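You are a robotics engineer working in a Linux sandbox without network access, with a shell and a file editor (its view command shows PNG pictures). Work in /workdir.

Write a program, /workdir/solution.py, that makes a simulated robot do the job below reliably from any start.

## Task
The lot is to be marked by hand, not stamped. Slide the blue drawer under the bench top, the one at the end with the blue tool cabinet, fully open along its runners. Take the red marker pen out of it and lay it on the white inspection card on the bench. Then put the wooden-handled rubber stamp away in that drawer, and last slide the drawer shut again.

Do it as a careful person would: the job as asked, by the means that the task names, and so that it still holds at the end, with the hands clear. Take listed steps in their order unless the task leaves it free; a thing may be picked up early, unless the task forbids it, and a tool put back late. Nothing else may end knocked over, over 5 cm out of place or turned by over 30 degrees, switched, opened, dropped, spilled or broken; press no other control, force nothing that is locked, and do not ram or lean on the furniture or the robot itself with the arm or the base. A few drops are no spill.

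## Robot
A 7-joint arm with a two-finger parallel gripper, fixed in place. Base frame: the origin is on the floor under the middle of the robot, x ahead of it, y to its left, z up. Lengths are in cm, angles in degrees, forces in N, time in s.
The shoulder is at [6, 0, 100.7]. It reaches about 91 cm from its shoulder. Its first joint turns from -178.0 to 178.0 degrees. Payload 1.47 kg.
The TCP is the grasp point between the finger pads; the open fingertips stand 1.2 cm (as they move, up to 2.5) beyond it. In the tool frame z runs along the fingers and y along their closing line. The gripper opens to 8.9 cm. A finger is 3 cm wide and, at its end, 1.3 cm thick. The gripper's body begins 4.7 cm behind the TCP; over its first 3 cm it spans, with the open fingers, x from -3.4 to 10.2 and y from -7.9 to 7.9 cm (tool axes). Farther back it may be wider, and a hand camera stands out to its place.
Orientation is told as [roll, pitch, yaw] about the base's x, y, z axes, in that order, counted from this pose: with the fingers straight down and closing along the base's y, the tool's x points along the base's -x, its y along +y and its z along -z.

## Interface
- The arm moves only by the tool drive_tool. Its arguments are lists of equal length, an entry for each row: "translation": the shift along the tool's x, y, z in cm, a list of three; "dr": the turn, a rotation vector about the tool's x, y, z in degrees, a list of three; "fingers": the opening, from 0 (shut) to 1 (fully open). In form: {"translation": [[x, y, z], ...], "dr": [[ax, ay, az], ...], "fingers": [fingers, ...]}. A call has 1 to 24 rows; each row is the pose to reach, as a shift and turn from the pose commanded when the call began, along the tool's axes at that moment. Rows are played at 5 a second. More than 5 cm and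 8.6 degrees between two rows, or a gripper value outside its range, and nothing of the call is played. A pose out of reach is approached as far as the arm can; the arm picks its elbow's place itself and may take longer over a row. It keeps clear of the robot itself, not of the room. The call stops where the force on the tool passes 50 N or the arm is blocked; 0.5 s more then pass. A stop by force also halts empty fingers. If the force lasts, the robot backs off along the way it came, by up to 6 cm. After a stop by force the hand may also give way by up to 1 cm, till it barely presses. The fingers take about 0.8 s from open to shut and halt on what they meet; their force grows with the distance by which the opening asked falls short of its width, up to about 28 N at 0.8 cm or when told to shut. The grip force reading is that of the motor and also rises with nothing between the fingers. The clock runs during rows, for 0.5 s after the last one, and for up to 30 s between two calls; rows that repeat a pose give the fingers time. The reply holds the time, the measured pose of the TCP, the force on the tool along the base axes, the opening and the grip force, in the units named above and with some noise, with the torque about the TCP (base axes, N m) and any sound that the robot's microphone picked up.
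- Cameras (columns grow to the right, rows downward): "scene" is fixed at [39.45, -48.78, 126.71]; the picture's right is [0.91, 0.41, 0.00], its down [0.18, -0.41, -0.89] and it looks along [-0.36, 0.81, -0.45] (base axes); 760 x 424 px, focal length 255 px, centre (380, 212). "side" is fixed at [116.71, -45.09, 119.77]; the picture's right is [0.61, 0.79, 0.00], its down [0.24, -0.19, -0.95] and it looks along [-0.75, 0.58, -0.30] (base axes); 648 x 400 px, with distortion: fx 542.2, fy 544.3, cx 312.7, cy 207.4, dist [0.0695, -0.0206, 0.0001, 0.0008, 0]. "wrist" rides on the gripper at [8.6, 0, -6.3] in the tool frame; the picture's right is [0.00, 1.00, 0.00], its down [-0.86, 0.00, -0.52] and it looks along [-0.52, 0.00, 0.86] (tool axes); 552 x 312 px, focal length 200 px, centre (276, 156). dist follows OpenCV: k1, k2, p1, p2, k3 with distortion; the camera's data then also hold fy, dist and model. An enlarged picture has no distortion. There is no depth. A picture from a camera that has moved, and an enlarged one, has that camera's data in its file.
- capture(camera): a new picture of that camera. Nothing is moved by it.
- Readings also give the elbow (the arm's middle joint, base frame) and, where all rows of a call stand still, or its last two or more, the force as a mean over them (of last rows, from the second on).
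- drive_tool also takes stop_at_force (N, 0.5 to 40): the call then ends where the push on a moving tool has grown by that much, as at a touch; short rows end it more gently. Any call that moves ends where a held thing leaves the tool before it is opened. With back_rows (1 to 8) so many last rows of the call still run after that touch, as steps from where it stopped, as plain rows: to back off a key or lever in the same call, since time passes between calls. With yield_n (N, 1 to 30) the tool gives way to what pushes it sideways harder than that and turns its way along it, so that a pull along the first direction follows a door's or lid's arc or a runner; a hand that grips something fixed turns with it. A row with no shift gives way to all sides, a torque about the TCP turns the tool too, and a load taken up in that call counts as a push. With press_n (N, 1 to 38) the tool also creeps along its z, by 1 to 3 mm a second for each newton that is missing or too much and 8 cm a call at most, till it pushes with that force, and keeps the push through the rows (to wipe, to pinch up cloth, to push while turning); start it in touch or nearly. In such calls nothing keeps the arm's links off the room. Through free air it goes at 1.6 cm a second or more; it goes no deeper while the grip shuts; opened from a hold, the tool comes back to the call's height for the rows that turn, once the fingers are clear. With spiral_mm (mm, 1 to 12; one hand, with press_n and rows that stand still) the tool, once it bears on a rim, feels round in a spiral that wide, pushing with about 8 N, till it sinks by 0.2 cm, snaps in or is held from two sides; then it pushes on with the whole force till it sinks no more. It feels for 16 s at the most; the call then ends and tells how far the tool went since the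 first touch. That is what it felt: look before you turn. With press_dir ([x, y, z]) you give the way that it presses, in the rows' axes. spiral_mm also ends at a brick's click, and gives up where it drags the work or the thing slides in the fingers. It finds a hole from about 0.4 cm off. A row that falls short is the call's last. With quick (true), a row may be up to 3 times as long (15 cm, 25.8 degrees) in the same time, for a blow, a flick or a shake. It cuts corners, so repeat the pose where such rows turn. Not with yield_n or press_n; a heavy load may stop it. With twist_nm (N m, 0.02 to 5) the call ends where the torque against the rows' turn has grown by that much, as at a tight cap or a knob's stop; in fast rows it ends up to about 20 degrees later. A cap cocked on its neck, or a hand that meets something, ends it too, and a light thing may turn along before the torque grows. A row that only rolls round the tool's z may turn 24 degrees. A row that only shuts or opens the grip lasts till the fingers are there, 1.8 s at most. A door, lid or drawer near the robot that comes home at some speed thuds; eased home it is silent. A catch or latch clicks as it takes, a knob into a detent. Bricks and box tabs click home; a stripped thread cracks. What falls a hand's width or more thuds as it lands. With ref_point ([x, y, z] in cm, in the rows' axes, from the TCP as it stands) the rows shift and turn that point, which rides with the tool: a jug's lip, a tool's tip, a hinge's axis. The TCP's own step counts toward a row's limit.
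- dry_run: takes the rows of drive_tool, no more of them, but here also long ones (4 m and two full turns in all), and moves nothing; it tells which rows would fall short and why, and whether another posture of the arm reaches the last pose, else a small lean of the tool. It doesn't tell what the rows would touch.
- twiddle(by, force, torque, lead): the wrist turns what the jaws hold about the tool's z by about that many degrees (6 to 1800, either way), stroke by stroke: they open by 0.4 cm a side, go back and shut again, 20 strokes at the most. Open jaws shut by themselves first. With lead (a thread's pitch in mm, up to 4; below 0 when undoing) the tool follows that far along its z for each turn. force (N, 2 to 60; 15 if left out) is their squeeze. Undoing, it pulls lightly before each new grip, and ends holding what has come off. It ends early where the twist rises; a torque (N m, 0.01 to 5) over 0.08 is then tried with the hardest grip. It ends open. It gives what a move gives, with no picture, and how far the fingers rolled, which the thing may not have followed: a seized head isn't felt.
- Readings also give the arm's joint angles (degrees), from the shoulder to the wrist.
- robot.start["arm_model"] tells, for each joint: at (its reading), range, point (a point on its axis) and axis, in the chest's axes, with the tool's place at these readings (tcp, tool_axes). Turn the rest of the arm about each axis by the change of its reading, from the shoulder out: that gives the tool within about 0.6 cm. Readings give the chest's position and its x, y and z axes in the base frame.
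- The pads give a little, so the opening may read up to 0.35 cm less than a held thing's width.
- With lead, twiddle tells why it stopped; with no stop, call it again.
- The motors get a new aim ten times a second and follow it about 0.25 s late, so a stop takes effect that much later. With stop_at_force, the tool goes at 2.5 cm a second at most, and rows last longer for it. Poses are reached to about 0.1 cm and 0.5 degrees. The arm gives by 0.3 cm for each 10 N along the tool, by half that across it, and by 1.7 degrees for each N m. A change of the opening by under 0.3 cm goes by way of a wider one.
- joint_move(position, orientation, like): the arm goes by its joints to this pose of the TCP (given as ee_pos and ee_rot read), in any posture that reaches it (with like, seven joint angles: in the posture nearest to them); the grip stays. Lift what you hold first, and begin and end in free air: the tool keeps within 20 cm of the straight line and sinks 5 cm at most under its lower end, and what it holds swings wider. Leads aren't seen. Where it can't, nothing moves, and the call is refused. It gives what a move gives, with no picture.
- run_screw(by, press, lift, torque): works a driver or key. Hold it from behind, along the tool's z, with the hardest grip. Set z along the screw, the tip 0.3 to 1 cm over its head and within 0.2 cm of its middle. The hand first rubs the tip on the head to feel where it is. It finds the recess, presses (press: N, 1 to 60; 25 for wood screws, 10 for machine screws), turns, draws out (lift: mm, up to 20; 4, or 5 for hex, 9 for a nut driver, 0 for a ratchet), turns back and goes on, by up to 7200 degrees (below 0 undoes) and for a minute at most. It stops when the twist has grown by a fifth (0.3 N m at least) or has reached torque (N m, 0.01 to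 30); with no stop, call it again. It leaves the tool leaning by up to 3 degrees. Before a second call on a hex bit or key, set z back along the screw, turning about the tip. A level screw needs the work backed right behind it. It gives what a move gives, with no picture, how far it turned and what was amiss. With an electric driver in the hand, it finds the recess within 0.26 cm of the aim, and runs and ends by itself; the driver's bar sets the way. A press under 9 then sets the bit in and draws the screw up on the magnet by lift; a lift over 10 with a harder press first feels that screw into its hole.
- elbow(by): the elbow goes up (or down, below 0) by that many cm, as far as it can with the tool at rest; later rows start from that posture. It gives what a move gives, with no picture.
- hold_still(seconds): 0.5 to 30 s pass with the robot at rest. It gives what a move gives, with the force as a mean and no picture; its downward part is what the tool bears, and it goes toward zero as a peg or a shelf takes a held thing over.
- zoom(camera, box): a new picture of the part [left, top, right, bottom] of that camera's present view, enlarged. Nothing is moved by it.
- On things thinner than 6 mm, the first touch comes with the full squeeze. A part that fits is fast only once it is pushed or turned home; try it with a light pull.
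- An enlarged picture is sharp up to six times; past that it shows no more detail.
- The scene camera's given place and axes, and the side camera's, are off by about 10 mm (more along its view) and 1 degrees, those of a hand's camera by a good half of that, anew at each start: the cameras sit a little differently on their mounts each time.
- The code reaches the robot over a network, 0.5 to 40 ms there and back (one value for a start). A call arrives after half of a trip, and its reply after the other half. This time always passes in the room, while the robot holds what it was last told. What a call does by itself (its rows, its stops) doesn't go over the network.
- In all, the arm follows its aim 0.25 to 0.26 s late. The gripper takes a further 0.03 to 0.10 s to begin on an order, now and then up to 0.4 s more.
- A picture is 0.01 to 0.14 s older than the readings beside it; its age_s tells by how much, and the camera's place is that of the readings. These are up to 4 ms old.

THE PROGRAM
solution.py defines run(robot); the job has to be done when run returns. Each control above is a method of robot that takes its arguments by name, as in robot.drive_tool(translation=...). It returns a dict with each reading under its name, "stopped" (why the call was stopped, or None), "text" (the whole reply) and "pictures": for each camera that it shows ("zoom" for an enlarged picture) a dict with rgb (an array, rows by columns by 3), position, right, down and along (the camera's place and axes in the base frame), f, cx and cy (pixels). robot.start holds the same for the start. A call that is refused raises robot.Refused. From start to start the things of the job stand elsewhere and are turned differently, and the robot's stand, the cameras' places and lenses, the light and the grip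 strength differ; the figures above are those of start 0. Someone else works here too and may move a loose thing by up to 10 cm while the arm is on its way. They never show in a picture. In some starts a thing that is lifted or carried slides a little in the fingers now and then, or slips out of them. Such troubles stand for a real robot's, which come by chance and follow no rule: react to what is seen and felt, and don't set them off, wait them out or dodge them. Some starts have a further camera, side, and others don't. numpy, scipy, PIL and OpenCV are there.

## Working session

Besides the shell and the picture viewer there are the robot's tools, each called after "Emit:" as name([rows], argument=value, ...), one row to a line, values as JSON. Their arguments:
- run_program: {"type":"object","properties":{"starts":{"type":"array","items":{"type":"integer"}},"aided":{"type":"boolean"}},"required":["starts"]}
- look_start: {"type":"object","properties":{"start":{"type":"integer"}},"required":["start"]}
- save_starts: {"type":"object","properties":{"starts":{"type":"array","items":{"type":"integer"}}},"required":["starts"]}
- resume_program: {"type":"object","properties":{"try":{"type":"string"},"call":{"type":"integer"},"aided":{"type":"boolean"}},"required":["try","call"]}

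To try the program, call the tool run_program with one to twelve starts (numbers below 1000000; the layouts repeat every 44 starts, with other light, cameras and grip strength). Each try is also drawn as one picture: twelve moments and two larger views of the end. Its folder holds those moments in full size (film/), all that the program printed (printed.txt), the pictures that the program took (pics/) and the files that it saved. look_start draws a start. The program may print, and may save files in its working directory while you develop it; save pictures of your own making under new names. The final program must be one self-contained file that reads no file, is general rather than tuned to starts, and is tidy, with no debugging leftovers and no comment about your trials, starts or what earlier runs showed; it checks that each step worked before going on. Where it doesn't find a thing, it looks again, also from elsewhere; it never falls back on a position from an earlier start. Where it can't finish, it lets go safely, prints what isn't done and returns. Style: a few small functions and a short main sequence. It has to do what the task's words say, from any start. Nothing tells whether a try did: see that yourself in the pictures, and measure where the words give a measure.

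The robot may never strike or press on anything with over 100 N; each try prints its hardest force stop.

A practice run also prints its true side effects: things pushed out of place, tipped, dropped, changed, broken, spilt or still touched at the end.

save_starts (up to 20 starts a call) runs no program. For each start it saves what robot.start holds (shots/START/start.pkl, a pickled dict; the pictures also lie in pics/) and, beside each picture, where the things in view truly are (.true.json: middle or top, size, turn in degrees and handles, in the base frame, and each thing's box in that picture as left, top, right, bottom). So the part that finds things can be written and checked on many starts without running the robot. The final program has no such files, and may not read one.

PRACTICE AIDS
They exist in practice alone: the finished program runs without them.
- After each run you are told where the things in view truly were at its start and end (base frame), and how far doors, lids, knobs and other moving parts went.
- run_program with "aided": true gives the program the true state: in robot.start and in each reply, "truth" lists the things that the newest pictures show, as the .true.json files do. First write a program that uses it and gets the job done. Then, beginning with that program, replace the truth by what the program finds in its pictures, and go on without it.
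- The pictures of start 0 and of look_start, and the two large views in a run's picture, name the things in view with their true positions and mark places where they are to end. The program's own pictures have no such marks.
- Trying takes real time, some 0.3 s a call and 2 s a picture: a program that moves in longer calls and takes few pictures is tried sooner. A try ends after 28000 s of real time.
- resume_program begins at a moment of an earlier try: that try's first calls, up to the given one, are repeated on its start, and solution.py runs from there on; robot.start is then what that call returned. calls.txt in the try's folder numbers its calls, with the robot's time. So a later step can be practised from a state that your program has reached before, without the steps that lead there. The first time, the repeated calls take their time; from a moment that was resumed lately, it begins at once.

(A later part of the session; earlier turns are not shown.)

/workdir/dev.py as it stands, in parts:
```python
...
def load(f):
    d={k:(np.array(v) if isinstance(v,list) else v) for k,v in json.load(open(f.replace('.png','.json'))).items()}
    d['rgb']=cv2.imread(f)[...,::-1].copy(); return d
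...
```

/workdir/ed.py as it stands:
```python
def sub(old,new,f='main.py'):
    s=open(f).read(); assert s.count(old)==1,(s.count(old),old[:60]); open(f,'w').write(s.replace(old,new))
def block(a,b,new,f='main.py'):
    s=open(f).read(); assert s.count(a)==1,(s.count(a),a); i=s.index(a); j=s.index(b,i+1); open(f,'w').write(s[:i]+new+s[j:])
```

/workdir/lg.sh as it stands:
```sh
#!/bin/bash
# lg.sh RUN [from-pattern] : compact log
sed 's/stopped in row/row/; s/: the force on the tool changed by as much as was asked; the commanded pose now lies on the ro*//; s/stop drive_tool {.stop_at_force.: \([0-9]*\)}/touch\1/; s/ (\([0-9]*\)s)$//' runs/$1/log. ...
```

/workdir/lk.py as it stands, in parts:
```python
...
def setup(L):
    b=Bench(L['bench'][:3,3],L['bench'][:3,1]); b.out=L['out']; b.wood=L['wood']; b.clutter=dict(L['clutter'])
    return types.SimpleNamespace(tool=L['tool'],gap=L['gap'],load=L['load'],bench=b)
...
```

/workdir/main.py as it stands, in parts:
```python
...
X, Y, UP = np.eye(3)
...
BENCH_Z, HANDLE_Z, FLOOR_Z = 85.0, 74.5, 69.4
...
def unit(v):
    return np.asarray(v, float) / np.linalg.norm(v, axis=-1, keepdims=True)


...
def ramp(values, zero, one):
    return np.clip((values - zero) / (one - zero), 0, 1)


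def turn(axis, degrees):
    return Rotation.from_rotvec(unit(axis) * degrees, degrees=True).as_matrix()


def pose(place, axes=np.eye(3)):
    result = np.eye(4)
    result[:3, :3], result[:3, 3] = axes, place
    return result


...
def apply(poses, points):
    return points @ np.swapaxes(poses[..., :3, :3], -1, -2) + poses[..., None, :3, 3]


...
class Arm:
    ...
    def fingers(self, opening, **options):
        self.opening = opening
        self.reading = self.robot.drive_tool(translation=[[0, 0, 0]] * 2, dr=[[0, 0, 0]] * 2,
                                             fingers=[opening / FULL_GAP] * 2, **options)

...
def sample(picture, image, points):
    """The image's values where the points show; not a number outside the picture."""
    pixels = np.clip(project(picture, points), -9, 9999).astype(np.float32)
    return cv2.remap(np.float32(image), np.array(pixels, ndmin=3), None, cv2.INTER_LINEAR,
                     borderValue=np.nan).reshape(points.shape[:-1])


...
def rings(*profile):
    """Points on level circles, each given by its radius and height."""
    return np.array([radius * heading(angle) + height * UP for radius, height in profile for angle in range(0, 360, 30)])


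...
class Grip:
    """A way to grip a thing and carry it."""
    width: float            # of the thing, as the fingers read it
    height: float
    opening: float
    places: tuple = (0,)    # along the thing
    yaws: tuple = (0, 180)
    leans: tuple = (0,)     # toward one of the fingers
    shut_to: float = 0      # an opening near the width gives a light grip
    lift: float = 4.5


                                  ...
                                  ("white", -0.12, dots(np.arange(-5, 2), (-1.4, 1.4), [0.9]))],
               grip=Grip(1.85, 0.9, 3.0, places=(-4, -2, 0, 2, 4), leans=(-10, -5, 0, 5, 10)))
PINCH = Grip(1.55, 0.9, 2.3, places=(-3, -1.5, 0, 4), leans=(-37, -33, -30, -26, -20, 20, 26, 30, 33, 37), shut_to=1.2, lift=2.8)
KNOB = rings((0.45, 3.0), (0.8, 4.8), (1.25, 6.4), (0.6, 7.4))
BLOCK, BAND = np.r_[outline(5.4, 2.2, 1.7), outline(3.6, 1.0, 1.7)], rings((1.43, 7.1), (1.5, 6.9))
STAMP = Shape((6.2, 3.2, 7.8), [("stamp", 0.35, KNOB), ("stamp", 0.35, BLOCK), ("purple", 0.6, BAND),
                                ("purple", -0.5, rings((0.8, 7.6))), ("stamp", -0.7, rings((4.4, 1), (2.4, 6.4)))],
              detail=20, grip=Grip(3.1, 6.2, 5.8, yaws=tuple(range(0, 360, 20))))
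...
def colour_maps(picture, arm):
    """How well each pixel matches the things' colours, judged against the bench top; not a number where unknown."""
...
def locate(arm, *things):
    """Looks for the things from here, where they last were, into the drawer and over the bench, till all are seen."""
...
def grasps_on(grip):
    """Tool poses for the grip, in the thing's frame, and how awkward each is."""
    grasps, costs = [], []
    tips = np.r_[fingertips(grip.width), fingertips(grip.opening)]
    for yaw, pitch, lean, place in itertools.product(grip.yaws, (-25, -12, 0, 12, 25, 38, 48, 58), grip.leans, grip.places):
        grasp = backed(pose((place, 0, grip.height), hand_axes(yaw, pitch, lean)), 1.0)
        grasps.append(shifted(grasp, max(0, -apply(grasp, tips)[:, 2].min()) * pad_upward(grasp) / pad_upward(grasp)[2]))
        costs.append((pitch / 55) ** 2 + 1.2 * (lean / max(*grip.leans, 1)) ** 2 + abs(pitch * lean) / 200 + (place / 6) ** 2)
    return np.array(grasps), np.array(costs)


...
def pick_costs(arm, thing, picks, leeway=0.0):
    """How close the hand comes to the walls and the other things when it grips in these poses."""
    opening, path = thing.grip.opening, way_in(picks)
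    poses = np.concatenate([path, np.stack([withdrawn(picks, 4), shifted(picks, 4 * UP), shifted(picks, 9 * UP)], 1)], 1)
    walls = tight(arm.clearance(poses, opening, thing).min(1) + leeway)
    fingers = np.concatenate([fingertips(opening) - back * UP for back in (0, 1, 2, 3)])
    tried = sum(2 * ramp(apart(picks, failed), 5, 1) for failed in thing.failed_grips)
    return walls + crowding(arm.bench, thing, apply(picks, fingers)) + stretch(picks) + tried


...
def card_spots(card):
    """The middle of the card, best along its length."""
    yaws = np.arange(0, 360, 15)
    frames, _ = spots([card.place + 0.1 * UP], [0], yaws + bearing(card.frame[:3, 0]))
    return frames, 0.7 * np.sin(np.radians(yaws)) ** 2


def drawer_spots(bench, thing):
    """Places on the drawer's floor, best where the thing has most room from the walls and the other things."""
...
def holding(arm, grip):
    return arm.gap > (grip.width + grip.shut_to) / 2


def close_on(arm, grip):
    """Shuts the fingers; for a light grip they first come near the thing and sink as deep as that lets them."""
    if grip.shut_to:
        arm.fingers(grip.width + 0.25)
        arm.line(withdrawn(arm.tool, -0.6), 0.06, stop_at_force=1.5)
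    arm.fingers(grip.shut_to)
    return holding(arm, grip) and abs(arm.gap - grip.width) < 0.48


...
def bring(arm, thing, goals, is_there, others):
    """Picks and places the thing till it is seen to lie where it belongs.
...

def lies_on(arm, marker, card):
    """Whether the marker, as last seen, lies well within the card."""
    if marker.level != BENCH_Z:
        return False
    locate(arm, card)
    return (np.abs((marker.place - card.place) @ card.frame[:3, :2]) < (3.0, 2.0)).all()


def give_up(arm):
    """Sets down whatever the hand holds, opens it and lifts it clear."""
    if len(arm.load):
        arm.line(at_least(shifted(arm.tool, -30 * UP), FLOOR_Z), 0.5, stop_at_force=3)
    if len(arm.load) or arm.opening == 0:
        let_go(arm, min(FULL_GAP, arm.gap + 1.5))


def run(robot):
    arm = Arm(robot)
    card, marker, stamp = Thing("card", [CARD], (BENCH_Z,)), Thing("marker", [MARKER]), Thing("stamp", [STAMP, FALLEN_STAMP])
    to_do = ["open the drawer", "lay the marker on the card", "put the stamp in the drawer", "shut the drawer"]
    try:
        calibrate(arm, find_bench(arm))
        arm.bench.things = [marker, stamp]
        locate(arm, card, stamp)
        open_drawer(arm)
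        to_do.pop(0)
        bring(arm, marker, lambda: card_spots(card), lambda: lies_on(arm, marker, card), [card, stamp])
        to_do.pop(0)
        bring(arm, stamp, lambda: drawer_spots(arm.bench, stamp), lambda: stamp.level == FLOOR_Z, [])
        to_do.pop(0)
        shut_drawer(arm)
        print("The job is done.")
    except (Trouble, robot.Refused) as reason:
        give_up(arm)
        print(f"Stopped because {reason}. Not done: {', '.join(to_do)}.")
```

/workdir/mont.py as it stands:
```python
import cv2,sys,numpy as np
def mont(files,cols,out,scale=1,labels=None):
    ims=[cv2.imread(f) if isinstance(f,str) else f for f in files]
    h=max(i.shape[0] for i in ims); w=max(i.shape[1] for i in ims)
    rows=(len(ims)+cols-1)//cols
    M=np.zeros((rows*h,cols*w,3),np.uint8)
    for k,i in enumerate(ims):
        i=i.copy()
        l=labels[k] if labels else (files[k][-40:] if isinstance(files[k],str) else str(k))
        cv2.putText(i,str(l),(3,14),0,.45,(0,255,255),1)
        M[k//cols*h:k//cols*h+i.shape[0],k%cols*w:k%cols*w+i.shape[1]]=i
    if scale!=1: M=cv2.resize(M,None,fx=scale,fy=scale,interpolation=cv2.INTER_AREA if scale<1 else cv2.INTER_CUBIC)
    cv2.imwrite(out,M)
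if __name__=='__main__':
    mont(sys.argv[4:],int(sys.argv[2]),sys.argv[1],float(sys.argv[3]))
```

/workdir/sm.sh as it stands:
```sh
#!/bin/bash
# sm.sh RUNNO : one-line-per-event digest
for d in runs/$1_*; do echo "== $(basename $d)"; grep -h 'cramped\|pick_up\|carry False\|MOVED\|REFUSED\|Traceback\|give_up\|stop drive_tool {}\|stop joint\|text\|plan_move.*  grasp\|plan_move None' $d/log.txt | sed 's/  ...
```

```bash
cd /workdir && cat > e.py <<'EOF'
from ed import *
sub("return frames, 0.7 * np.sin(np.radians(yaws)) ** 2","return frames, np.sin(np.radians(yaws)) ** 2")
block('def lies_on(','def give_up(','''def lay_marker(arm, marker, card, stamp):
    def on_card():
        if marker.level != BENCH_Z:
            return False
        locate(arm, card)
        return (np.abs((marker.place - card.place) @ card.frame[:3, :2]) < (3.0, 2.0)).all()

    bring(arm, marker, lambda: card_spots(card), on_card, [card, stamp])


def put_stamp_away(arm, stamp):
    bring(arm, stamp, lambda: drawer_spots(arm.bench, stamp), lambda: stamp.level == FLOOR_Z, [])


''')
sub("        bring(arm, marker, lambda: card_spots(card), lambda: lies_on(arm, marker, card), [card, stamp])\n","        lay_marker(arm, marker, card, stamp)\n")
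sub("""        bring(arm, stamp, lambda: drawer_spots(arm.bench, stamp), lambda: stamp.level == FLOOR_Z, [])
        to_do.pop(0)
""","""        put_stamp_away(arm, stamp)
        to_do[0] = "see that the marker is still on the card"
        lay_marker(arm, marker, card, stamp)
        to_do.pop(0)
""")
EOF
python3 e.py; cat main.py harness.py > solution.py; cp main.py main_v2.py
```

```text
(no output)
```

Emit:
run_program(starts=[8,11,13,14,15,18,19,21,22,23,25,26], aided=true)

```text
start 8: the program ran to its end; ended at 182 s after 97 calls; force stops 0; side effects: none; picture: runs/022_start8/film.png
truly, at the start (base frame, cm): right bench drawer middle [57.0, 56.5, 72.6], slid to 0.0 (shut 0.0, open 38.0); inspection card middle [67.5, 50.1, 85.1], turned 168.0 degrees; rubber stamp middle [49.3, 50.1, 88.9], turned 87.0 degrees
truly, at the end (base frame, cm): right bench drawer middle [57.0, 56.5, 72.6], slid to 0.0 (shut 0.0, open 38.0); marker pen middle [67.9, 50.2, 86.1], turned -132.0 degrees; inspection card middle [67.6, 50.1, 85.1], turned 168.0 degrees; rubber stamp middle [58.2, 58.2, 73.3], turned 155.0 degrees; masking tape middle [69.0, 52.0, 70.6], turned 0.0 degrees; pen middle [50.6, 54.0, 69.9], turned -8.0 degrees
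truly, parts that move: right bench drawer slides from 0 (shut) to 380 (open) mm: 0 at the start, 0 to 380 on the way, 0 at the end; parts scale tare button slides from 0 (shut) to 2 (open) mm: -0 at the start, -0 to -0 on the way, -0 at the end
The job is done.

start 11: the program ran to its end; ended at 167 s after 97 calls; force stops 0; side effects: none; picture: runs/022_start11/film.png
truly, at the start (base frame, cm): right bench drawer middle [61.5, -52.0, 72.6], slid to 0.0 (shut 0.0, open 38.0); inspection card middle [60.0, -60.4, 85.1], turned 38.0 degrees; rubber stamp middle [57.2, -32.3, 88.9], turned -153.0 degrees
truly, at the end (base frame, cm): right bench drawer middle [61.5, -52.0, 72.6], slid to 0.0 (shut 0.0, open 38.0); marker pen middle [60.0, -60.3, 86.1], turned -22.0 degrees; inspection card middle [60.0, -60.4, 85.1], turned 38.0 degrees; rubber stamp middle [58.0, -50.3, 73.3], turned -149.0 degrees; masking tape middle [57.0, -64.0, 70.6], turned -90.0 degrees
truly, parts that move: right bench drawer slides from 0 (shut) to 380 (open) mm: 0 at the start, 0 to 380 on the way, 0 at the end; parts scale tare button slides from 0 (shut) to 2 (open) mm: -0 at the start, -0 to -0 on the way, -0 at the end
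The job is done.

start 13: the program ran to its end; ended at 168 s after 95 calls; force stops 0; side effects: none; picture: runs/022_start13/film.png
truly, at the start (base frame, cm): right bench drawer middle [57.0, 56.5, 72.6], slid to 0.0 (shut 0.0, open 38.0); inspection card middle [73.2, 51.0, 85.1], turned 86.0 degrees; rubber stamp middle [23.1, 64.1, 88.9], turned -21.0 degrees
truly, at the end (base frame, cm): right bench drawer middle [57.0, 56.5, 72.6], slid to 0.0 (shut 0.0, open 38.0); marker pen middle [73.3, 50.8, 86.1], turned 42.0 degrees; inspection card middle [73.2, 51.0, 85.1], turned 86.0 degrees; rubber stamp middle [45.4, 53.2, 73.3], turned -26.0 degrees
truly, parts that move: right bench drawer slides from 0 (shut) to 380 (open) mm: 0 at the start, 0 to 380 on the way, 0 at the end; parts scale tare button slides from 0 (shut) to 2 (open) mm: -0 at the start, -0 to -0 on the way, -0 at the end
The job is done.

start 14: the program ran to its end; ended at 174 s after 93 calls; force stops 0; side effects: none; picture: runs/022_start14/film.png
truly, at the start (base frame, cm): right bench drawer middle [56.5, -57.0, 72.6], slid to 0.0 (shut 0.0, open 38.0); inspection card middle [71.0, -53.6, 85.1], turned -127.0 degrees; rubber stamp middle [72.1, -23.4, 88.9], turned -141.0 degrees
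truly, at the end (base frame, cm): right bench drawer middle [56.5, -57.0, 72.6], slid to -0.0 (shut 0.0, open 38.0); marker pen middle [70.9, -53.8, 86.1], turned -52.0 degrees; inspection card middle [71.0, -53.6, 85.1], turned -128.0 degrees; rubber stamp middle [53.3, -55.5, 73.3], turned -146.0 degrees; masking tape middle [52.0, -69.0, 70.6], turned -90.0 degrees; pen middle [58.1, -45.0, 69.9], turned -98.0 degrees
truly, parts that move: right bench drawer slides from 0 (shut) to 380 (open) mm: 0 at the start, 0 to 380 on the way, -0 at the end; parts scale tare button slides from 0 (shut) to 2 (open) mm: -0 at the start, -0 to -0 on the way, -0 at the end; spray degreaser trigger turns from 0 (shut) to 20 (open) degrees: -0 at the start, -0 to -0 on the way, -0 at the end
The job is done.

start 15: the program ran to its end; ended at 249 s after 142 calls; force stops 0; side effects: none; picture: runs/022_start15/film.png
truly, at the start (base frame, cm): right bench drawer middle [80.3, -0.3, 72.6], slid to 0.0 (shut 0.0, open 38.0); inspection card middle [62.8, -0.8, 85.1], turned -24.0 degrees; rubber stamp middle [85.5, 0.8, 88.9], turned 130.0 degrees
truly, at the end (base frame, cm): right bench drawer middle [80.3, -0.3, 72.6], slid to 0.0 (shut 0.0, open 38.0); marker pen middle [63.2, -1.0, 86.1], turned -24.0 degrees; inspection card middle [62.8, -0.8, 85.1], turned -24.0 degrees; rubber stamp middle [82.2, 0.3, 73.3], turned 130.0 degrees; masking tape middle [85.6, -12.0, 70.6], turned -45.0 degrees; pen middle [75.0, 1.4, 69.9], turned -53.0 degrees
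truly, parts that move: right bench drawer slides from 0 (shut) to 380 (open) mm: 0 at the start, 0 to 380 on the way, 0 at the end
The job is done.

start 18: the program ran to its end; ended at 188 s after 112 calls; force stops 0; side effects: none; picture: runs/022_start18/film.png
truly, at the start (base frame, cm): right bench drawer middle [94.4, -0.3, 72.6], slid to 0.0 (shut 0.0, open 38.0); inspection card middle [73.0, 3.9, 85.1], turned 9.0 degrees; rubber stamp middle [86.8, 11.2, 88.9], turned 50.0 degrees
truly, at the end (base frame, cm): right bench drawer middle [94.4, -0.3, 72.6], slid to 0.0 (shut 0.0, open 38.0); marker pen middle [73.1, 3.9, 86.1], turned 8.0 degrees; inspection card middle [73.0, 3.9, 85.1], turned 9.0 degrees; rubber stamp middle [92.7, 0.0, 73.3], turned 61.0 degrees; masking tape middle [99.7, -12.0, 70.6], turned -45.0 degrees; pen middle [82.7, 4.9, 69.9], turned -53.0 degrees
truly, parts that move: right bench drawer slides from 0 (shut) to 380 (open) mm: 0 at the start, 0 to 380 on the way, 0 at the end
The job is done.

start 19: the program ran to its end; ended at 169 s after 91 calls; force stops 0; side effects: none; picture: runs/022_start19/film.png
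truly, at the start (base frame, cm): right bench drawer middle [61.5, -62.0, 72.6], slid to 0.0 (shut 0.0, open 38.0); inspection card middle [61.0, -60.5, 85.1], turned -171.0 degrees; rubber stamp middle [60.1, -24.5, 88.9], turned -159.0 degrees
truly, at the end (base frame, cm): right bench drawer middle [61.5, -62.0, 72.6], slid to 0.0 (shut 0.0, open 38.0); marker pen middle [61.5, -60.6, 86.1], turned -21.0 degrees; inspection card middle [61.0, -60.5, 85.1], turned -171.0 degrees; rubber stamp middle [58.7, -61.5, 73.3], turned -160.0 degrees; masking tape middle [57.0, -74.0, 70.6], turned -90.0 degrees; pen middle [63.4, -50.0, 69.9], turned -98.0 degrees
truly, parts that move: right bench drawer slides from 0 (shut) to 380 (open) mm: 0 at the start, 0 to 380 on the way, 0 at the end; parts scale tare button slides from 0 (shut) to 2 (open) mm: -0 at the start, -0 to -0 on the way, -0 at the end
The job is done.

start 21: the program ran to its end; ended at 183 s after 99 calls; force stops 0; side effects: none; picture: runs/022_start21/film.png
truly, at the start (base frame, cm): right bench drawer middle [57.0, 61.5, 72.6], slid to 0.0 (shut 0.0, open 38.0); inspection card middle [43.9, 74.2, 85.1], turned 114.0 degrees; rubber stamp middle [42.9, 49.2, 88.9], turned -34.0 degrees
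truly, at the end (base frame, cm): right bench drawer middle [57.0, 61.5, 72.6], slid to -0.0 (shut 0.0, open 38.0); marker pen middle [43.9, 74.5, 86.1], turned -139.0 degrees; inspection card middle [43.9, 74.2, 85.1], turned 114.0 degrees; rubber stamp middle [55.6, 58.5, 73.3], turned -27.0 degrees; masking tape middle [69.0, 57.0, 70.6], turned 0.0 degrees
truly, parts that move: right bench drawer slides from 0 (shut) to 380 (open) mm: 0 at the start, 0 to 380 on the way, -0 at the end; parts scale tare button slides from 0 (shut) to 2 (open) mm: -0 at the start, -0 to -0 on the way, -0 at the end
The job is done.

start 22: the program ran to its end; ended at 170 s after 97 calls; force stops 0; side effects: none; picture: runs/022_start22/film.png
truly, at the start (base frame, cm): right bench drawer middle [80.3, 6.7, 72.6], slid to 0.0 (shut 0.0, open 38.0); inspection card middle [85.8, -2.7, 85.1], turned 66.0 degrees; rubber stamp middle [50.2, 14.9, 88.9], turned -77.0 degrees
truly, at the end (base frame, cm): right bench drawer middle [80.3, 6.7, 72.6], slid to 0.0 (shut 0.0, open 38.0); marker pen middle [86.5, -2.8, 86.1], turned 22.0 degrees; inspection card middle [85.9, -2.7, 85.1], turned 66.0 degrees; rubber stamp middle [82.4, 7.2, 73.3], turned -82.0 degrees; pen middle [72.5, 10.9, 69.9], turned -53.0 degrees
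truly, parts that move: right bench drawer slides from 0 (shut) to 380 (open) mm: 0 at the start, 0 to 380 on the way, 0 at the end
The job is done.

start 23: the program ran to its end; ended at 177 s after 100 calls; force stops 0; side effects: none; picture: runs/022_start23/film.png
truly, at the start (base frame, cm): right bench drawer middle [62.0, 61.5, 72.6], slid to 0.0 (shut 0.0, open 38.0); inspection card middle [60.0, 48.6, 85.1], turned 166.0 degrees; rubber stamp middle [47.5, 54.5, 88.9], turned 10.0 degrees
truly, at the end (base frame, cm): right bench drawer middle [62.0, 61.5, 72.6], slid to 0.0 (shut 0.0, open 38.0); marker pen middle [59.8, 48.7, 86.1], turned 16.0 degrees; inspection card middle [60.0, 48.5, 85.1], turned 166.0 degrees; rubber stamp middle [48.0, 63.1, 73.3], turned 7.0 degrees; pen middle [59.7, 59.0, 69.9], turned -8.0 degrees
truly, parts that move: right bench drawer slides from 0 (shut) to 380 (open) mm: 0 at the start, 0 to 380 on the way, 0 at the end; parts scale tare button slides from 0 (shut) to 2 (open) mm: -0 at the start, -0 to -0 on the way, -0 at the end
The job is done.

start 25: the program ran to its end; ended at 194 s after 107 calls; force stops 0; side effects: none; picture: runs/022_start25/film.png
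truly, at the start (base frame, cm): right bench drawer middle [57.0, 56.5, 72.6], slid to 0.0 (shut 0.0, open 38.0); inspection card middle [45.5, 43.8, 85.1], turned -50.0 degrees; rubber stamp middle [27.8, 45.5, 88.9], turned -2.0 degrees
truly, at the end (base frame, cm): right bench drawer middle [57.0, 56.5, 72.6], slid to 0.0 (shut 0.0, open 38.0); marker pen middle [45.3, 43.6, 86.1], turned -50.0 degrees; inspection card middle [45.5, 43.8, 85.1], turned -50.0 degrees; rubber stamp middle [45.6, 50.6, 73.3], turned 10.0 degrees; pen middle [45.0, 58.2, 69.9], turned -8.0 degrees
truly, parts that move: right bench drawer slides from 0 (shut) to 380 (open) mm: 0 at the start, 0 to 380 on the way, 0 at the end
The job is done.

start 26: the program ran to its end; ended at 225 s after 128 calls; force stops 0; side effects: none; picture: runs/022_start26/film.png
truly, at the start (base frame, cm): right bench drawer middle [87.3, -7.4, 72.6], slid to 0.0 (shut 0.0, open 38.0); inspection card middle [85.2, 9.4, 85.1], turned 78.0 degrees; rubber stamp middle [61.7, 12.3, 88.9], turned -81.0 degrees; parts scale tare button middle [55.1, 47.3, 86.9], slid to -0.0 (shut 0.0, open 0.2)
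truly, at the end (base frame, cm): right bench drawer middle [87.3, -7.4, 72.6], slid to 0.0 (shut 0.0, open 38.0); marker pen middle [85.2, 9.6, 86.1], turned -144.0 degrees; inspection card middle [85.2, 9.4, 85.1], turned 78.0 degrees; rubber stamp middle [84.0, -5.0, 73.3], turned -90.0 degrees; pen middle [75.0, -2.7, 69.9], turned -53.0 degrees; masking tape middle [92.6, -19.1, 70.6], turned -45.0 degrees
truly, parts that move: right bench drawer slides from 0 (shut) to 380 (open) mm: 0 at the start, 0 to 380 on the way, 0 at the end; parts scale tare button slides from 0 (shut) to 2 (open) mm: -0 at the start, -0 to -0 on the way, -0 at the end
The job is done.
```

```bash
cd /workdir && ./sm.sh 022
```

```text
== 022_start11
51 cramped False 0.73|51 marker @-4.4 tilt 25 -> [ 8.5 18.4 top]|68 pick True gap 1.67|94 stamp @0. tilt 0 -> [ -1.4 -21.2 drawer]|113 pick True gap 3.11
== 022_start13
53 cramped False 0.21|53 marker @-0.7 tilt 48 -> [16.4 14.5 top]|74 pick True gap 1.72|100 stamp @ 0. tilt 12 -> [-11.4 -21.2 drawer]|116 pick True gap 3.14
== 022_start14
53 cramped False 0.20|53 marker @-2.6 tilt 38 -> [-3.4 34.8 top]|73 pick True gap 1.68|96 stamp @ 0.1 tilt 12 -> [ -1.4 -21.2 drawer]|113 pick True gap 3.12
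== 022_start15
48 cramped True inf|48 marker @0. tilt 37 -> [ -8.9 -23.8 drawer]|74 pick False gap 2.30|74 cramped True inf|74 marker @0. tilt 37 -> [ -8.9 -23.8 drawer]|98 pick False gap 2.31|98 cramped True inf|98 marker @4. tilt 30 -> [ -3.9 -16.2 drawer]|120 pick True gap 1.72|138 cramped False 0.13|138 marker @0. tilt 0 -> [-12.2 7.2 top]|156 pick True gap 1.67|180 stamp @-0.3 tilt 38 -> [ 1.1 -16.2 drawer]|197 pick True gap 3.03|242 text heard: thud
== 022_start18
49 cramped True inf|49 marker @0. tilt 30 -> [ -6.4 -16.3 drawer]|70 pick True gap 1.66|83 cramped False 0.13|83 marker @-0.2 tilt 12 -> [-18.4 7.7 top]|98 MOVED marker pen [ 0. -0.3 0. ] 2|99 pick True gap 1.69|119 stamp @ 0.6 tilt 38 -> [ 1.1 -18.8 drawer]|136 pick True gap 3.16
== 022_start19
52 cramped False 0.13|52 marker @-0.6 tilt 38 -> [-1.5 19.7 top]|72 pick True gap 1.67|93 stamp @0. tilt 0 -> [ -1.4 -18.8 drawer]|113 pick True gap 3.00
== 022_start21
64 cramped False 0.20|64 marker @ 2.6 tilt 38 -> [-13.4 32.7 top]|83 pick True gap 2.02|110 stamp @0. tilt 0 -> [ -1.4 -21.2 drawer]|127 pick True gap 3.09
== 022_start22
58 cramped False 1.25|58 marker @-4.4 tilt 25 -> [10.7 17.1 top]|76 pick True gap 1.67|100 stamp @0. tilt 0 -> [ 1.1 -16.2 drawer]|117 pick True gap 3.12
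== 022_start23
63 cramped False 0.99|63 marker @-0.2 tilt 12 -> [-1.9 7.1 top]|80 pick True gap 1.69|102 stamp @0.2 tilt 12 -> [-13.9 -16.2 drawer]|117 pick True gap 3.10
== 022_start25
52 cramped True inf|52 marker @-1.5 tilt 26 -> [ -8.9 -23.8 drawer]|73 pick True gap 1.63|86 cramped False 0.13|86 marker @0. tilt 0 -> [-11.5 7.4 top]|103 pick True gap 1.64|126 stamp @0. tilt 0 -> [-11.4 -23.8 drawer]|141 pick True gap 3.12
== 022_start26
51 cramped True inf|51 marker @0. tilt 33 -> [ -6.4 -18.8 drawer]|75 pick False gap 2.29|75 cramped True inf|75 marker @4. tilt 30 -> [ -8.9 -18.8 drawer]|96 MOVED marker pen [-0. 0.3 0. ] 1|97 pick True gap 1.65|109 cramped False 0.13|109 marker @2.4 tilt 25 -> [-13.7 30.4 top]|129 pick True gap 1.99|152 stamp @0. tilt 0 -> [ -3.9 -18.8 drawer]|171 pick True gap 3.14
== 022_start8
64 cramped False 1.09|64 marker @2.4 tilt 25 -> [10.7 13.5 top]|80 pick True gap 2.00|105 stamp @-0. tilt 12 -> [ 1.1 -16.2 drawer]|122 pick True gap 3.14
```

```bash
cd /workdir && ./lg.sh 022_start15 slide_drawer | sed -n '3,26p'; ./lg.sh 022_start15 'handle_grasp out 38'; ./lg.sh 022_start26 slide_drawer | sed -n '3,20p'; ./lg.sh 021_start42 'plan_move stamp' | head -8; grep -n "^ *[0-9]* 2[34][0-9]\." runs/022_start15/calls.txt | cut -c1-40 | paste -sd' '
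```

```text
   48   see#5 marker f200 0.81  [ -2.4 -29.6  69.4] yaw 12 err [-0.12  0.26] -0 tilt 0
   48   see#6 marker f360 0.97  [ -2.5 -29.6  69.4] yaw 13 err [-0.16  0.27] 1 tilt 0
   48 cramped True inf
   48 plan_move marker  grasp [0.  1.9 3.5] tilt 37 -> [ -8.9 -23.8  69.4] carry z 78
   60   see#7 marker f200 0.89  [ -2.5 -29.6  69.4] yaw 13 err [-0.15  0.3 ] 1 tilt 0
   66   stop drive_tool {'stop_at_force': 1.5} row 7 [0.3, -0.4, 0.5] 1.83
   68   shut gap 1.28 [0.4, 0.1, 1.0] z 72.61
   74 pick_up False gap 2.30
   74   see#8 marker f200 0.83  [ -2.5 -29.6  69.4] yaw 14 err [-0.15  0.35] 1 tilt 0
   74 cramped True inf
   74 plan_move marker  grasp [0.  1.9 3.5] tilt 37 -> [ -8.9 -23.8  69.4] carry z 78
   84   see#9 marker f200 0.94  [ -2.4 -29.6  69.4] yaw 12 err [-0.11  0.3 ] -1 tilt 0
   91   stop drive_tool {'stop_at_force': 1.5} row 7 [0.4, -0.1, -0.5] 1.77
   93   shut gap 1.22 [0.0, -0.2, 2.4] z 72.61
   98 pick_up False gap 2.31
   98   see#10 marker f200 0.94  [ -2.4 -29.6  69.4] yaw 12 err [-0.04  0.32] -1 tilt 0
   98 cramped True inf
   98 plan_move marker  grasp [4.  1.4 3.4] tilt 30 -> [ -3.9 -16.2  69.4] carry z 78
  110   see#11 marker f200 0.80  [ -2.4 -29.5  69.4] yaw 13 err [-0.11  0.38] -0 tilt 0
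  111   touch2 row 21 [-0.1, 0.8, 0.8] 2.31
  117   stop drive_tool {'stop_at_force': 1.5} row 5 [-0.3, -0.1, 1.4] 1.82
  119   shut gap 1.72 [0.0, 0.0, 0.2] z 72.48
  120 pick_up True gap 1.72
  120 plan_move marker held grasp [4.  1.4 3.4] tilt 30 -> [ -1.4 -16.2  69.4] carry z 78
  219 handle_grasp out 38.0 reach 0.0 tilt 50 j [-75.  45.   0.  88.  42.  80. -50.]
  231   shut gap 1.2 [0.3, 0.8, -0.1] z 75.45
  242   touch10 row 9 [3.2, -1.9, 0.2] 1.15
  242   text heard: thud
  246 slide_drawer done
  249 sight_handle err [-0.04  0.1   0.  ] dir -0.15
   51   see#5 marker f200 0.66  [-12.2 -29.3  69.4] yaw 5 err [-0.17  0.35] -0 tilt 0
   51   see#6 marker f378 0.91  [-12.2 -29.3  69.4] yaw 5 err [-0.17  0.34] 0 tilt 0
   51 cramped True inf
   51 plan_move marker  grasp [0.  1.6 3.4] tilt 33 -> [ -6.4 -18.8  69.4] carry z 72
   62   see#7 marker f200 0.86  [-12.2 -29.3  69.4] yaw 5 err [-0.2   0.34] 0 tilt 0
   63   touch2 row 21 [0.1, -1.4, 1.6] 2.3
   69   stop drive_tool {'stop_at_force': 1.5} row 2 [0.1, -0.3, 1.1] 1.86
   70   shut gap 1.29 [-0.6, -0.5, 2.1] z 72.71
   75 pick_up False gap 2.29
   75   see#8 marker f200 0.83  [-12.1 -29.3  69.4] yaw 6 err [-0.11  0.25] 1 tilt 0
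   75 cramped True inf
   75 plan_move marker  grasp [4.  1.4 3.4] tilt 30 -> [ -8.9 -18.8  69.4] carry z 72
   87   see#9 marker f200 0.95  [-12.  -29.2  69.4] yaw 4 err [-0.02  0.34] -1 tilt 0
   88   touch2 row 21 [0.7, -0.2, 1.0] 2.29
   94   stop drive_tool {'stop_at_force': 1.5} row 5 [-0.1, -0.9, 1.2] 1.81
   96   MOVED marker pen [-0.   0.3  0. ] 1
   96   shut gap 1.65 [-0.1, -0.2, 0.8] z 72.61
   97 pick_up True gap 1.65
  138 plan_move stamp  grasp [0.  0.  7.2] tilt 0 -> [ -1.4 -18.8  69.4] carry z 90
  146   see#19 stamp f200 0.41  [-8.4  8.8 85. ] yaw -60 err [ 0.06 -0.01] 2 tilt 0
  146   see#20 stamp f478 0.43  [-9.5  7.5 85. ] yaw -152 err [-1.08 -1.26] 89 tilt 0
  147 pick_up False gap 5.88
  147   see#21 stamp f200 0.39  [-9.5  7.5 85. ] yaw 27 err [-1.12 -1.24] 89 tilt 0
  147   see#22 stamp f491 0.49  [-8.4  8.8 85. ] yaw -59 err [0.02 0.  ] 3 tilt 0
  147 plan_move stamp  grasp [0.  0.  7.2] tilt 0 -> [ -1.4 -18.8  69.4] carry z 90
  154   see#23 stamp f200 0.60  [-8.4  8.8 85. ] yaw -77 err [0.06 0.06] -15 tilt 0
134:134 231.0 s drive_tool 135:135 232.3 s drive_tool 136:136 236.6 s drive_tool 137:137 241.9 s drive_tool 138:138 244.2 s drive_tool 139:139 245.3 s drive_tool 140:140 246.4 s drive_tool 141:141 249.4 s joint_move 142:142 249.4 s capture
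```

```bash
cd /workdir && python3 lk.py 021_start42:19,20,22,23; cat ev.py | head -30; python3 - <<'EOF'
import glob,re,numpy as np
S={}
for f in sorted(glob.glob('runs/02[12]_*/log.txt')+glob.glob('runs/01[1-4]_*/log.txt')):
    L=[l for l in open(f) if 'see#' in l]
    for i,l in enumerate(L):
        m=re.search(r'(card|marker|stamp) f(\d+) ([\d.]+) .*err \[ *([-\d.]+) +([-\d.]+) *\]',l)
        if not m: continue
        if i+1<len(L) and m[1] in L[i+1] and ' f200' not in L[i+1] and l.split()[0]==L[i+1].split()[0]: continue
        e=np.hypot(float(m[4]),float(m[5])); S.setdefault(m[1],[]).append((float(m[3]),e,f.split('/')[1],l.split()[1]))
for k,v in S.items():
    t=np.array([x[0] for x in v if x[1]<2]); print(k,len(t),np.percentile(t,[0,2,5,10,25,50]).round(2),'false',sorted([(x[0],x[2],x[3]) for x in v if x[1]>=2])[-4:])
    print('  low',[(x[0],x[2][4:],x[3][3:]) for x in sorted(v) if x[1]<2][:10])
EOF
```

```text
# python3 ev.py GLOB [name] : re-evaluate logged looks; prints the doubtful ones and statistics
import sys,glob; args=sys.argv[1:]; exec(open('lk.py').read().split("if __name__")[0])
from multiprocessing import Pool
def one(run):
    out=[]
    for i,L in enumerate(pickle.load(open(f'runs/{run}/looks.pkl','rb'))):
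        if len(args)>1 and L['name']!=args[1] or L['truth'] is None: continue
        arm=setup(L); p=L['picture']; s,sh,f=best_match(p,colour_maps(p,arm),arm.bench,TH[L['name']]())
        if f is None: continue
        e=np.linalg.norm((f[:3,3]-L['truth']['centre'])[:2]); z=sh.detail*np.linalg.norm(f[:3,3]-p['position'])/200
        out.append((L['name'],'final' if p['f']>201 or z<=1.5 else 'wide',s,e,sh is FALLEN_STAMP,L['truth']['tilt'],run,i,len(L['load'])>0))
    return out
R=sum(Pool(2).map(one,[f.split('/')[1] for f in sorted(glob.glob(f'runs/{args[0]}/looks.pkl'))]),[])
for n in ('card','marker','stamp'):
  for k in ('wide','final'):
    r=[x for x in R if x[:2]==(n,k)]
    if not r: continue
    lim=(4,.28) if k=='wide' else (.9,.55)
    g=np.array([x[2:4] for x in r if x[3]<lim[0]]).reshape(-1,2)
    if len(g): print(n,k,len(g),'score pct',np.percentile(g[:,0],[0,10,50]),'err',np.percentile(g[:,1],[50,90,100]))
    print('    off:',' '.join('%s:%d(%.2f,%.1f%s%s)'%(x[6],x[7],x[2],x[3],',F' if x[4] else '',',held' if x[8] else '') for x in r if (x[3]>=lim[0] and x[2]>lim[1]-.08) or (k=='final' and x[2]>.55 and x[4]!=(x[5]>45) and n=='stamp')))
card 137 [0.29 0.44 0.48 0.51 0.62 0.8 ] false [(0.29, '022_start13', 'see#8'), (0.52, '011_start2', 'see#8'), (0.58, '011_start6', 'see#12'), (0.63, '011_start6', 'see#20')]
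  low [(0.29, 'start10', '#19'), (0.36, 'start19', '#8'), (0.43, 'start13', '#11'), (0.45, 'start10', '#23'), (0.46, 'start34', '#10'), (0.47, 'start27', '#18'), (0.48, 'start42', '#10'), (0.48, 'start3', '#18'), (0.49, 'start42', '#23'), (0.49, 'start4', '#12')]
stamp 172 [0.3  0.41 0.51 0.58 0.7  0.78] false [(0.52, '011_start5', 'see#20'), (0.56, '011_start4', 'see#15'), (0.59, '014_start39', 'see#10'), (0.68, '011_start6', 'see#14')]
  low [(0.3, 'start0', '#21'), (0.38, 'start39', '#13'), (0.4, 'start25', '#15'), (0.41, 'start6', '#18'), (0.42, 'start2', '#13'), (0.43, 'start42', '#20'), (0.46, 'start6', '#22'), (0.48, 'start6', '#29'), (0.49, 'start42', '#22'), (0.52, 'start26', '#21')]
marker 300 [0.51 0.64 0.76 0.81 0.92 0.97] false []
  low [(0.51, 'start0', '#6'), (0.54, 'start27', '#6'), (0.57, 'start7', '#6'), (0.61, 'start5', '#6'), (0.63, 'start0', '#7'), (0.64, 'start10', '#6'), (0.64, 'start5', '#9'), (0.65, 'start5', '#12'), (0.66, 'start26', '#14'), (0.72, 'start5', '#10')]
```

View /workdir/v/a.png

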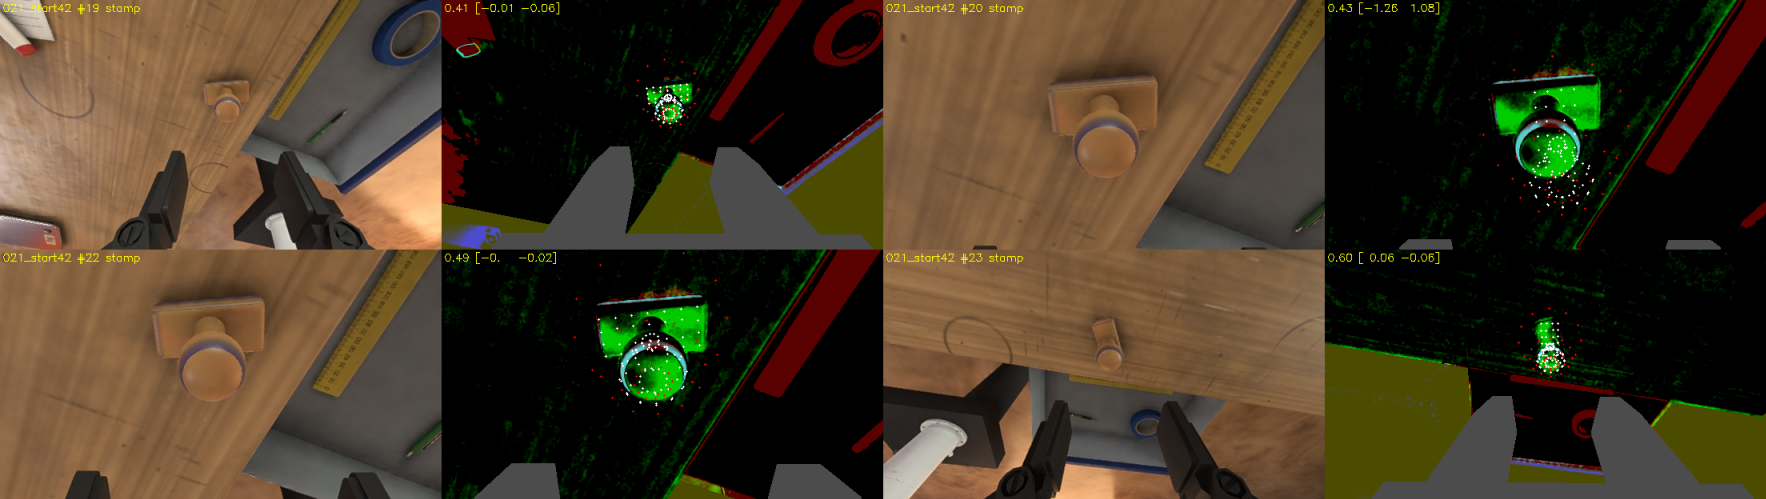

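```bash
cd /workdir && cat > t30.py <<'EOF'
import sys,glob; exec(open('lk.py').read().split("if __name__")[0])
from multiprocessing import Pool
RS=np.arange(1.1,1.9,0.1); ZS=np.arange(5.8,7.7,0.2)
def one(run):
    out=[]
    for i,L in enumerate(pickle.load(open(f'runs/{run}/looks.pkl','rb'))):
        t=L['truth']
        if L['name']!='stamp' or t is None or t['tilt']>5 or L['frame'] is None or len(L['load']): continue
        p=L['picture']; c=np.array(t['centre']); 
        if np.linalg.norm((L['frame'][:3,3]-c)[:2])>0.35 or p['f']/np.linalg.norm(c-p['position'])<13: continue
        m=colour_maps(p,setup(L)); f=pose(c-3.9*UP,turn(UP,t['yaw']))
        el=np.degrees(np.arcsin(unit(p['position']-c-3*UP)[2]))
        g=np.array([[np.nanmean(sample(p,m['purple'],apply(f,rings((r,z))))) for z in ZS] for r in RS])
        parts=[np.nan_to_num(sample(p,m[col],apply(L['frame'],P)),nan=.3).mean() for col,w,P in STAMP.marks]
        out.append((el,g,parts,L['score']))
    return out
R=sum(Pool(2).map(one,[f.split('/')[1] for f in sorted(glob.glob('runs/02[12]_*/looks.pkl')+glob.glob('runs/019*/looks.pkl'))]),[])
print(ZS)
for lo,hi in ((30,55),(55,72),(72,91)):
    r=[x for x in R if lo<=x[0]<hi]; print(lo,hi,len(r),'parts',np.mean([x[2] for x in r],0),'score',np.percentile([x[3] for x in r],[0,10,50]))
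    print((100*np.mean([x[1] for x in r],0)).astype(int))
EOF
python3 t30.py 2>&1 | tail -32
```

```text
[5.8 6.  6.2 6.4 6.6 6.8 7.  7.2 7.4 7.6]
30 55 11 parts [0.88 0.85 0.43 0.   0.1 ] score [0.72 0.74 0.79]
[[18 23 34 35 30 14  0  0  0  0]
 [15 18 27 40 36 27  7  1  2  0]
 [12 16 20 34 44 40 26  6  1  0]
 [11 11 16 27 43 45 40 16  6  3]
 [12 11 12 15 27 35 37 30 12  6]
 [ 6  5  4  2  6 22 28 28 16  8]
 [ 4  3  2  1  1  9 21 26 21  9]
 [ 3  3  3  0  0  1 13 21 22 14]]
55 72 35 parts [0.77 0.8  0.43 0.   0.11] score [0.49 0.6  0.75]
[[31 30 24 15  6  1  0  0  1  2]
 [29 34 35 31 22 11  4  5  5  4]
 [24 30 37 42 43 39 27 16 11  9]
 [17 21 29 39 46 47 44 31 20 13]
 [14 15 18 24 32 36 37 37 29 21]
 [ 8  8  8  6  7 15 21 26 28 24]
 [ 5  3  2  0  0  1  7 14 19 21]
 [ 2  1  0  0  0  0  1  5  9 14]]
72 91 39 parts [0.79 0.8  0.53 0.   0.1 ] score [0.68 0.71 0.82]
[[12  8  4  2  0  0  0  0  0  2]
 [23 21 17 14 10  7  6  7 11 16]
 [34 36 37 38 38 39 41 41 39 34]
 [37 42 48 55 62 66 65 58 49 40]
 [31 33 36 38 38 35 33 32 32 31]
 [17 16 13  9  6  5  6  9 11 14]
 [ 7  5  2  0  0  0  0  0  1  3]
 [ 2  1  0  0  0  0  0  0  0  0]]
```

```bash
cd /workdir && time python3 ev.py '02[12]*' stamp 2>&1 | cut -c1-400; python3 - <<'EOF'
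from ed import *
sub("rings((1.43, 7.1), (1.5, 6.9))","rings((1.4, 6.7), (1.42, 7.0))")
EOF
python3 ev.py '02[12]*' stamp 2>&1 | cut -c1-400
```

```text
stamp wide 68 score pct [0.37 0.46 0.61] err [0.11 0.24 1.67]
    off: 021_start0:11(0.22,5.2,F,held) 021_start0:14(0.28,13.5,F) 021_start42:11(0.21,42.1,F,held) 022_start14:12(0.22,34.9) 022_start19:12(0.23,38.5) 022_start21:15(0.28,22.8,F) 022_start23:14(0.22,17.5) 022_start26:16(0.40,18.9,F) 022_start8:14(0.29,18.2,F)
stamp final 67 score pct [0.4  0.65 0.79] err [0.11 0.19 0.62]
    off: 
stamp wide 69 score pct [0.24 0.47 0.63] err [0.1  0.25 1.94]
    off: 021_start42:11(0.21,42.1,F,held) 022_start14:12(0.22,34.9) 022_start19:12(0.23,38.2) 022_start21:15(0.22,21.6,F) 022_start23:14(0.21,17.5) 022_start26:16(0.34,19.2,F) 022_start8:14(0.26,17.7,F)
stamp final 68 score pct [0.41 0.72 0.87] err [0.1  0.15 0.73]
    off: 
real	0m50.547s
user	1m24.881s
sys	0m5.003s
```

```bash
cd /workdir && cat > e.py <<'EOF'
from ed import *
sub("    places: tuple = (0,)    # along the thing\n","    places: tuple = (0,)    # along the thing, the best first\n")
sub("places=(-4, -2, 0, 2, 4)","places=(0, -2, 2, -4, 4)")
sub("PINCH = Grip(1.55, 0.9, 2.3, places=(-3, -1.5, 0, 4), leans=(-37, -33, -30, -26, -20, 20, 26, 30, 33, 37), shut_to=1.2, lift=2.8)",
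    "PINCH = Grip(1.6, 1.05, 2.4, places=(3.6, 0, -2), leans=(-37, -33, -30, -26, -20, 20, 26, 30, 33, 37), shut_to=1.2, lift=2.8)")
sub("""        costs.append((pitch / 55) ** 2 + 1.2 * (lean / max(*grip.leans, 1)) ** 2 + abs(pitch * lean) / 200 + (place / 6) ** 2)
""","""        costs.append((pitch / 55) ** 2 + 1.2 * (lean / max(*grip.leans, 1)) ** 2 + abs(pitch * lean) / 200
                     + ((place - grip.places[0]) / 6) ** 2)
""")
sub("    return arm.gap > (grip.width + grip.shut_to) / 2","    return arm.gap > grip.shut_to + 0.45 * (grip.width - grip.shut_to)")
sub("arm.fingers(grip.width + 0.25)","arm.fingers(grip.width + 0.2)")
sub("tried = sum(2 * ramp(","tried = sum(3 * ramp(")
EOF
python3 e.py; cat main.py harness.py > solution.py
```

```text
(no output)
```

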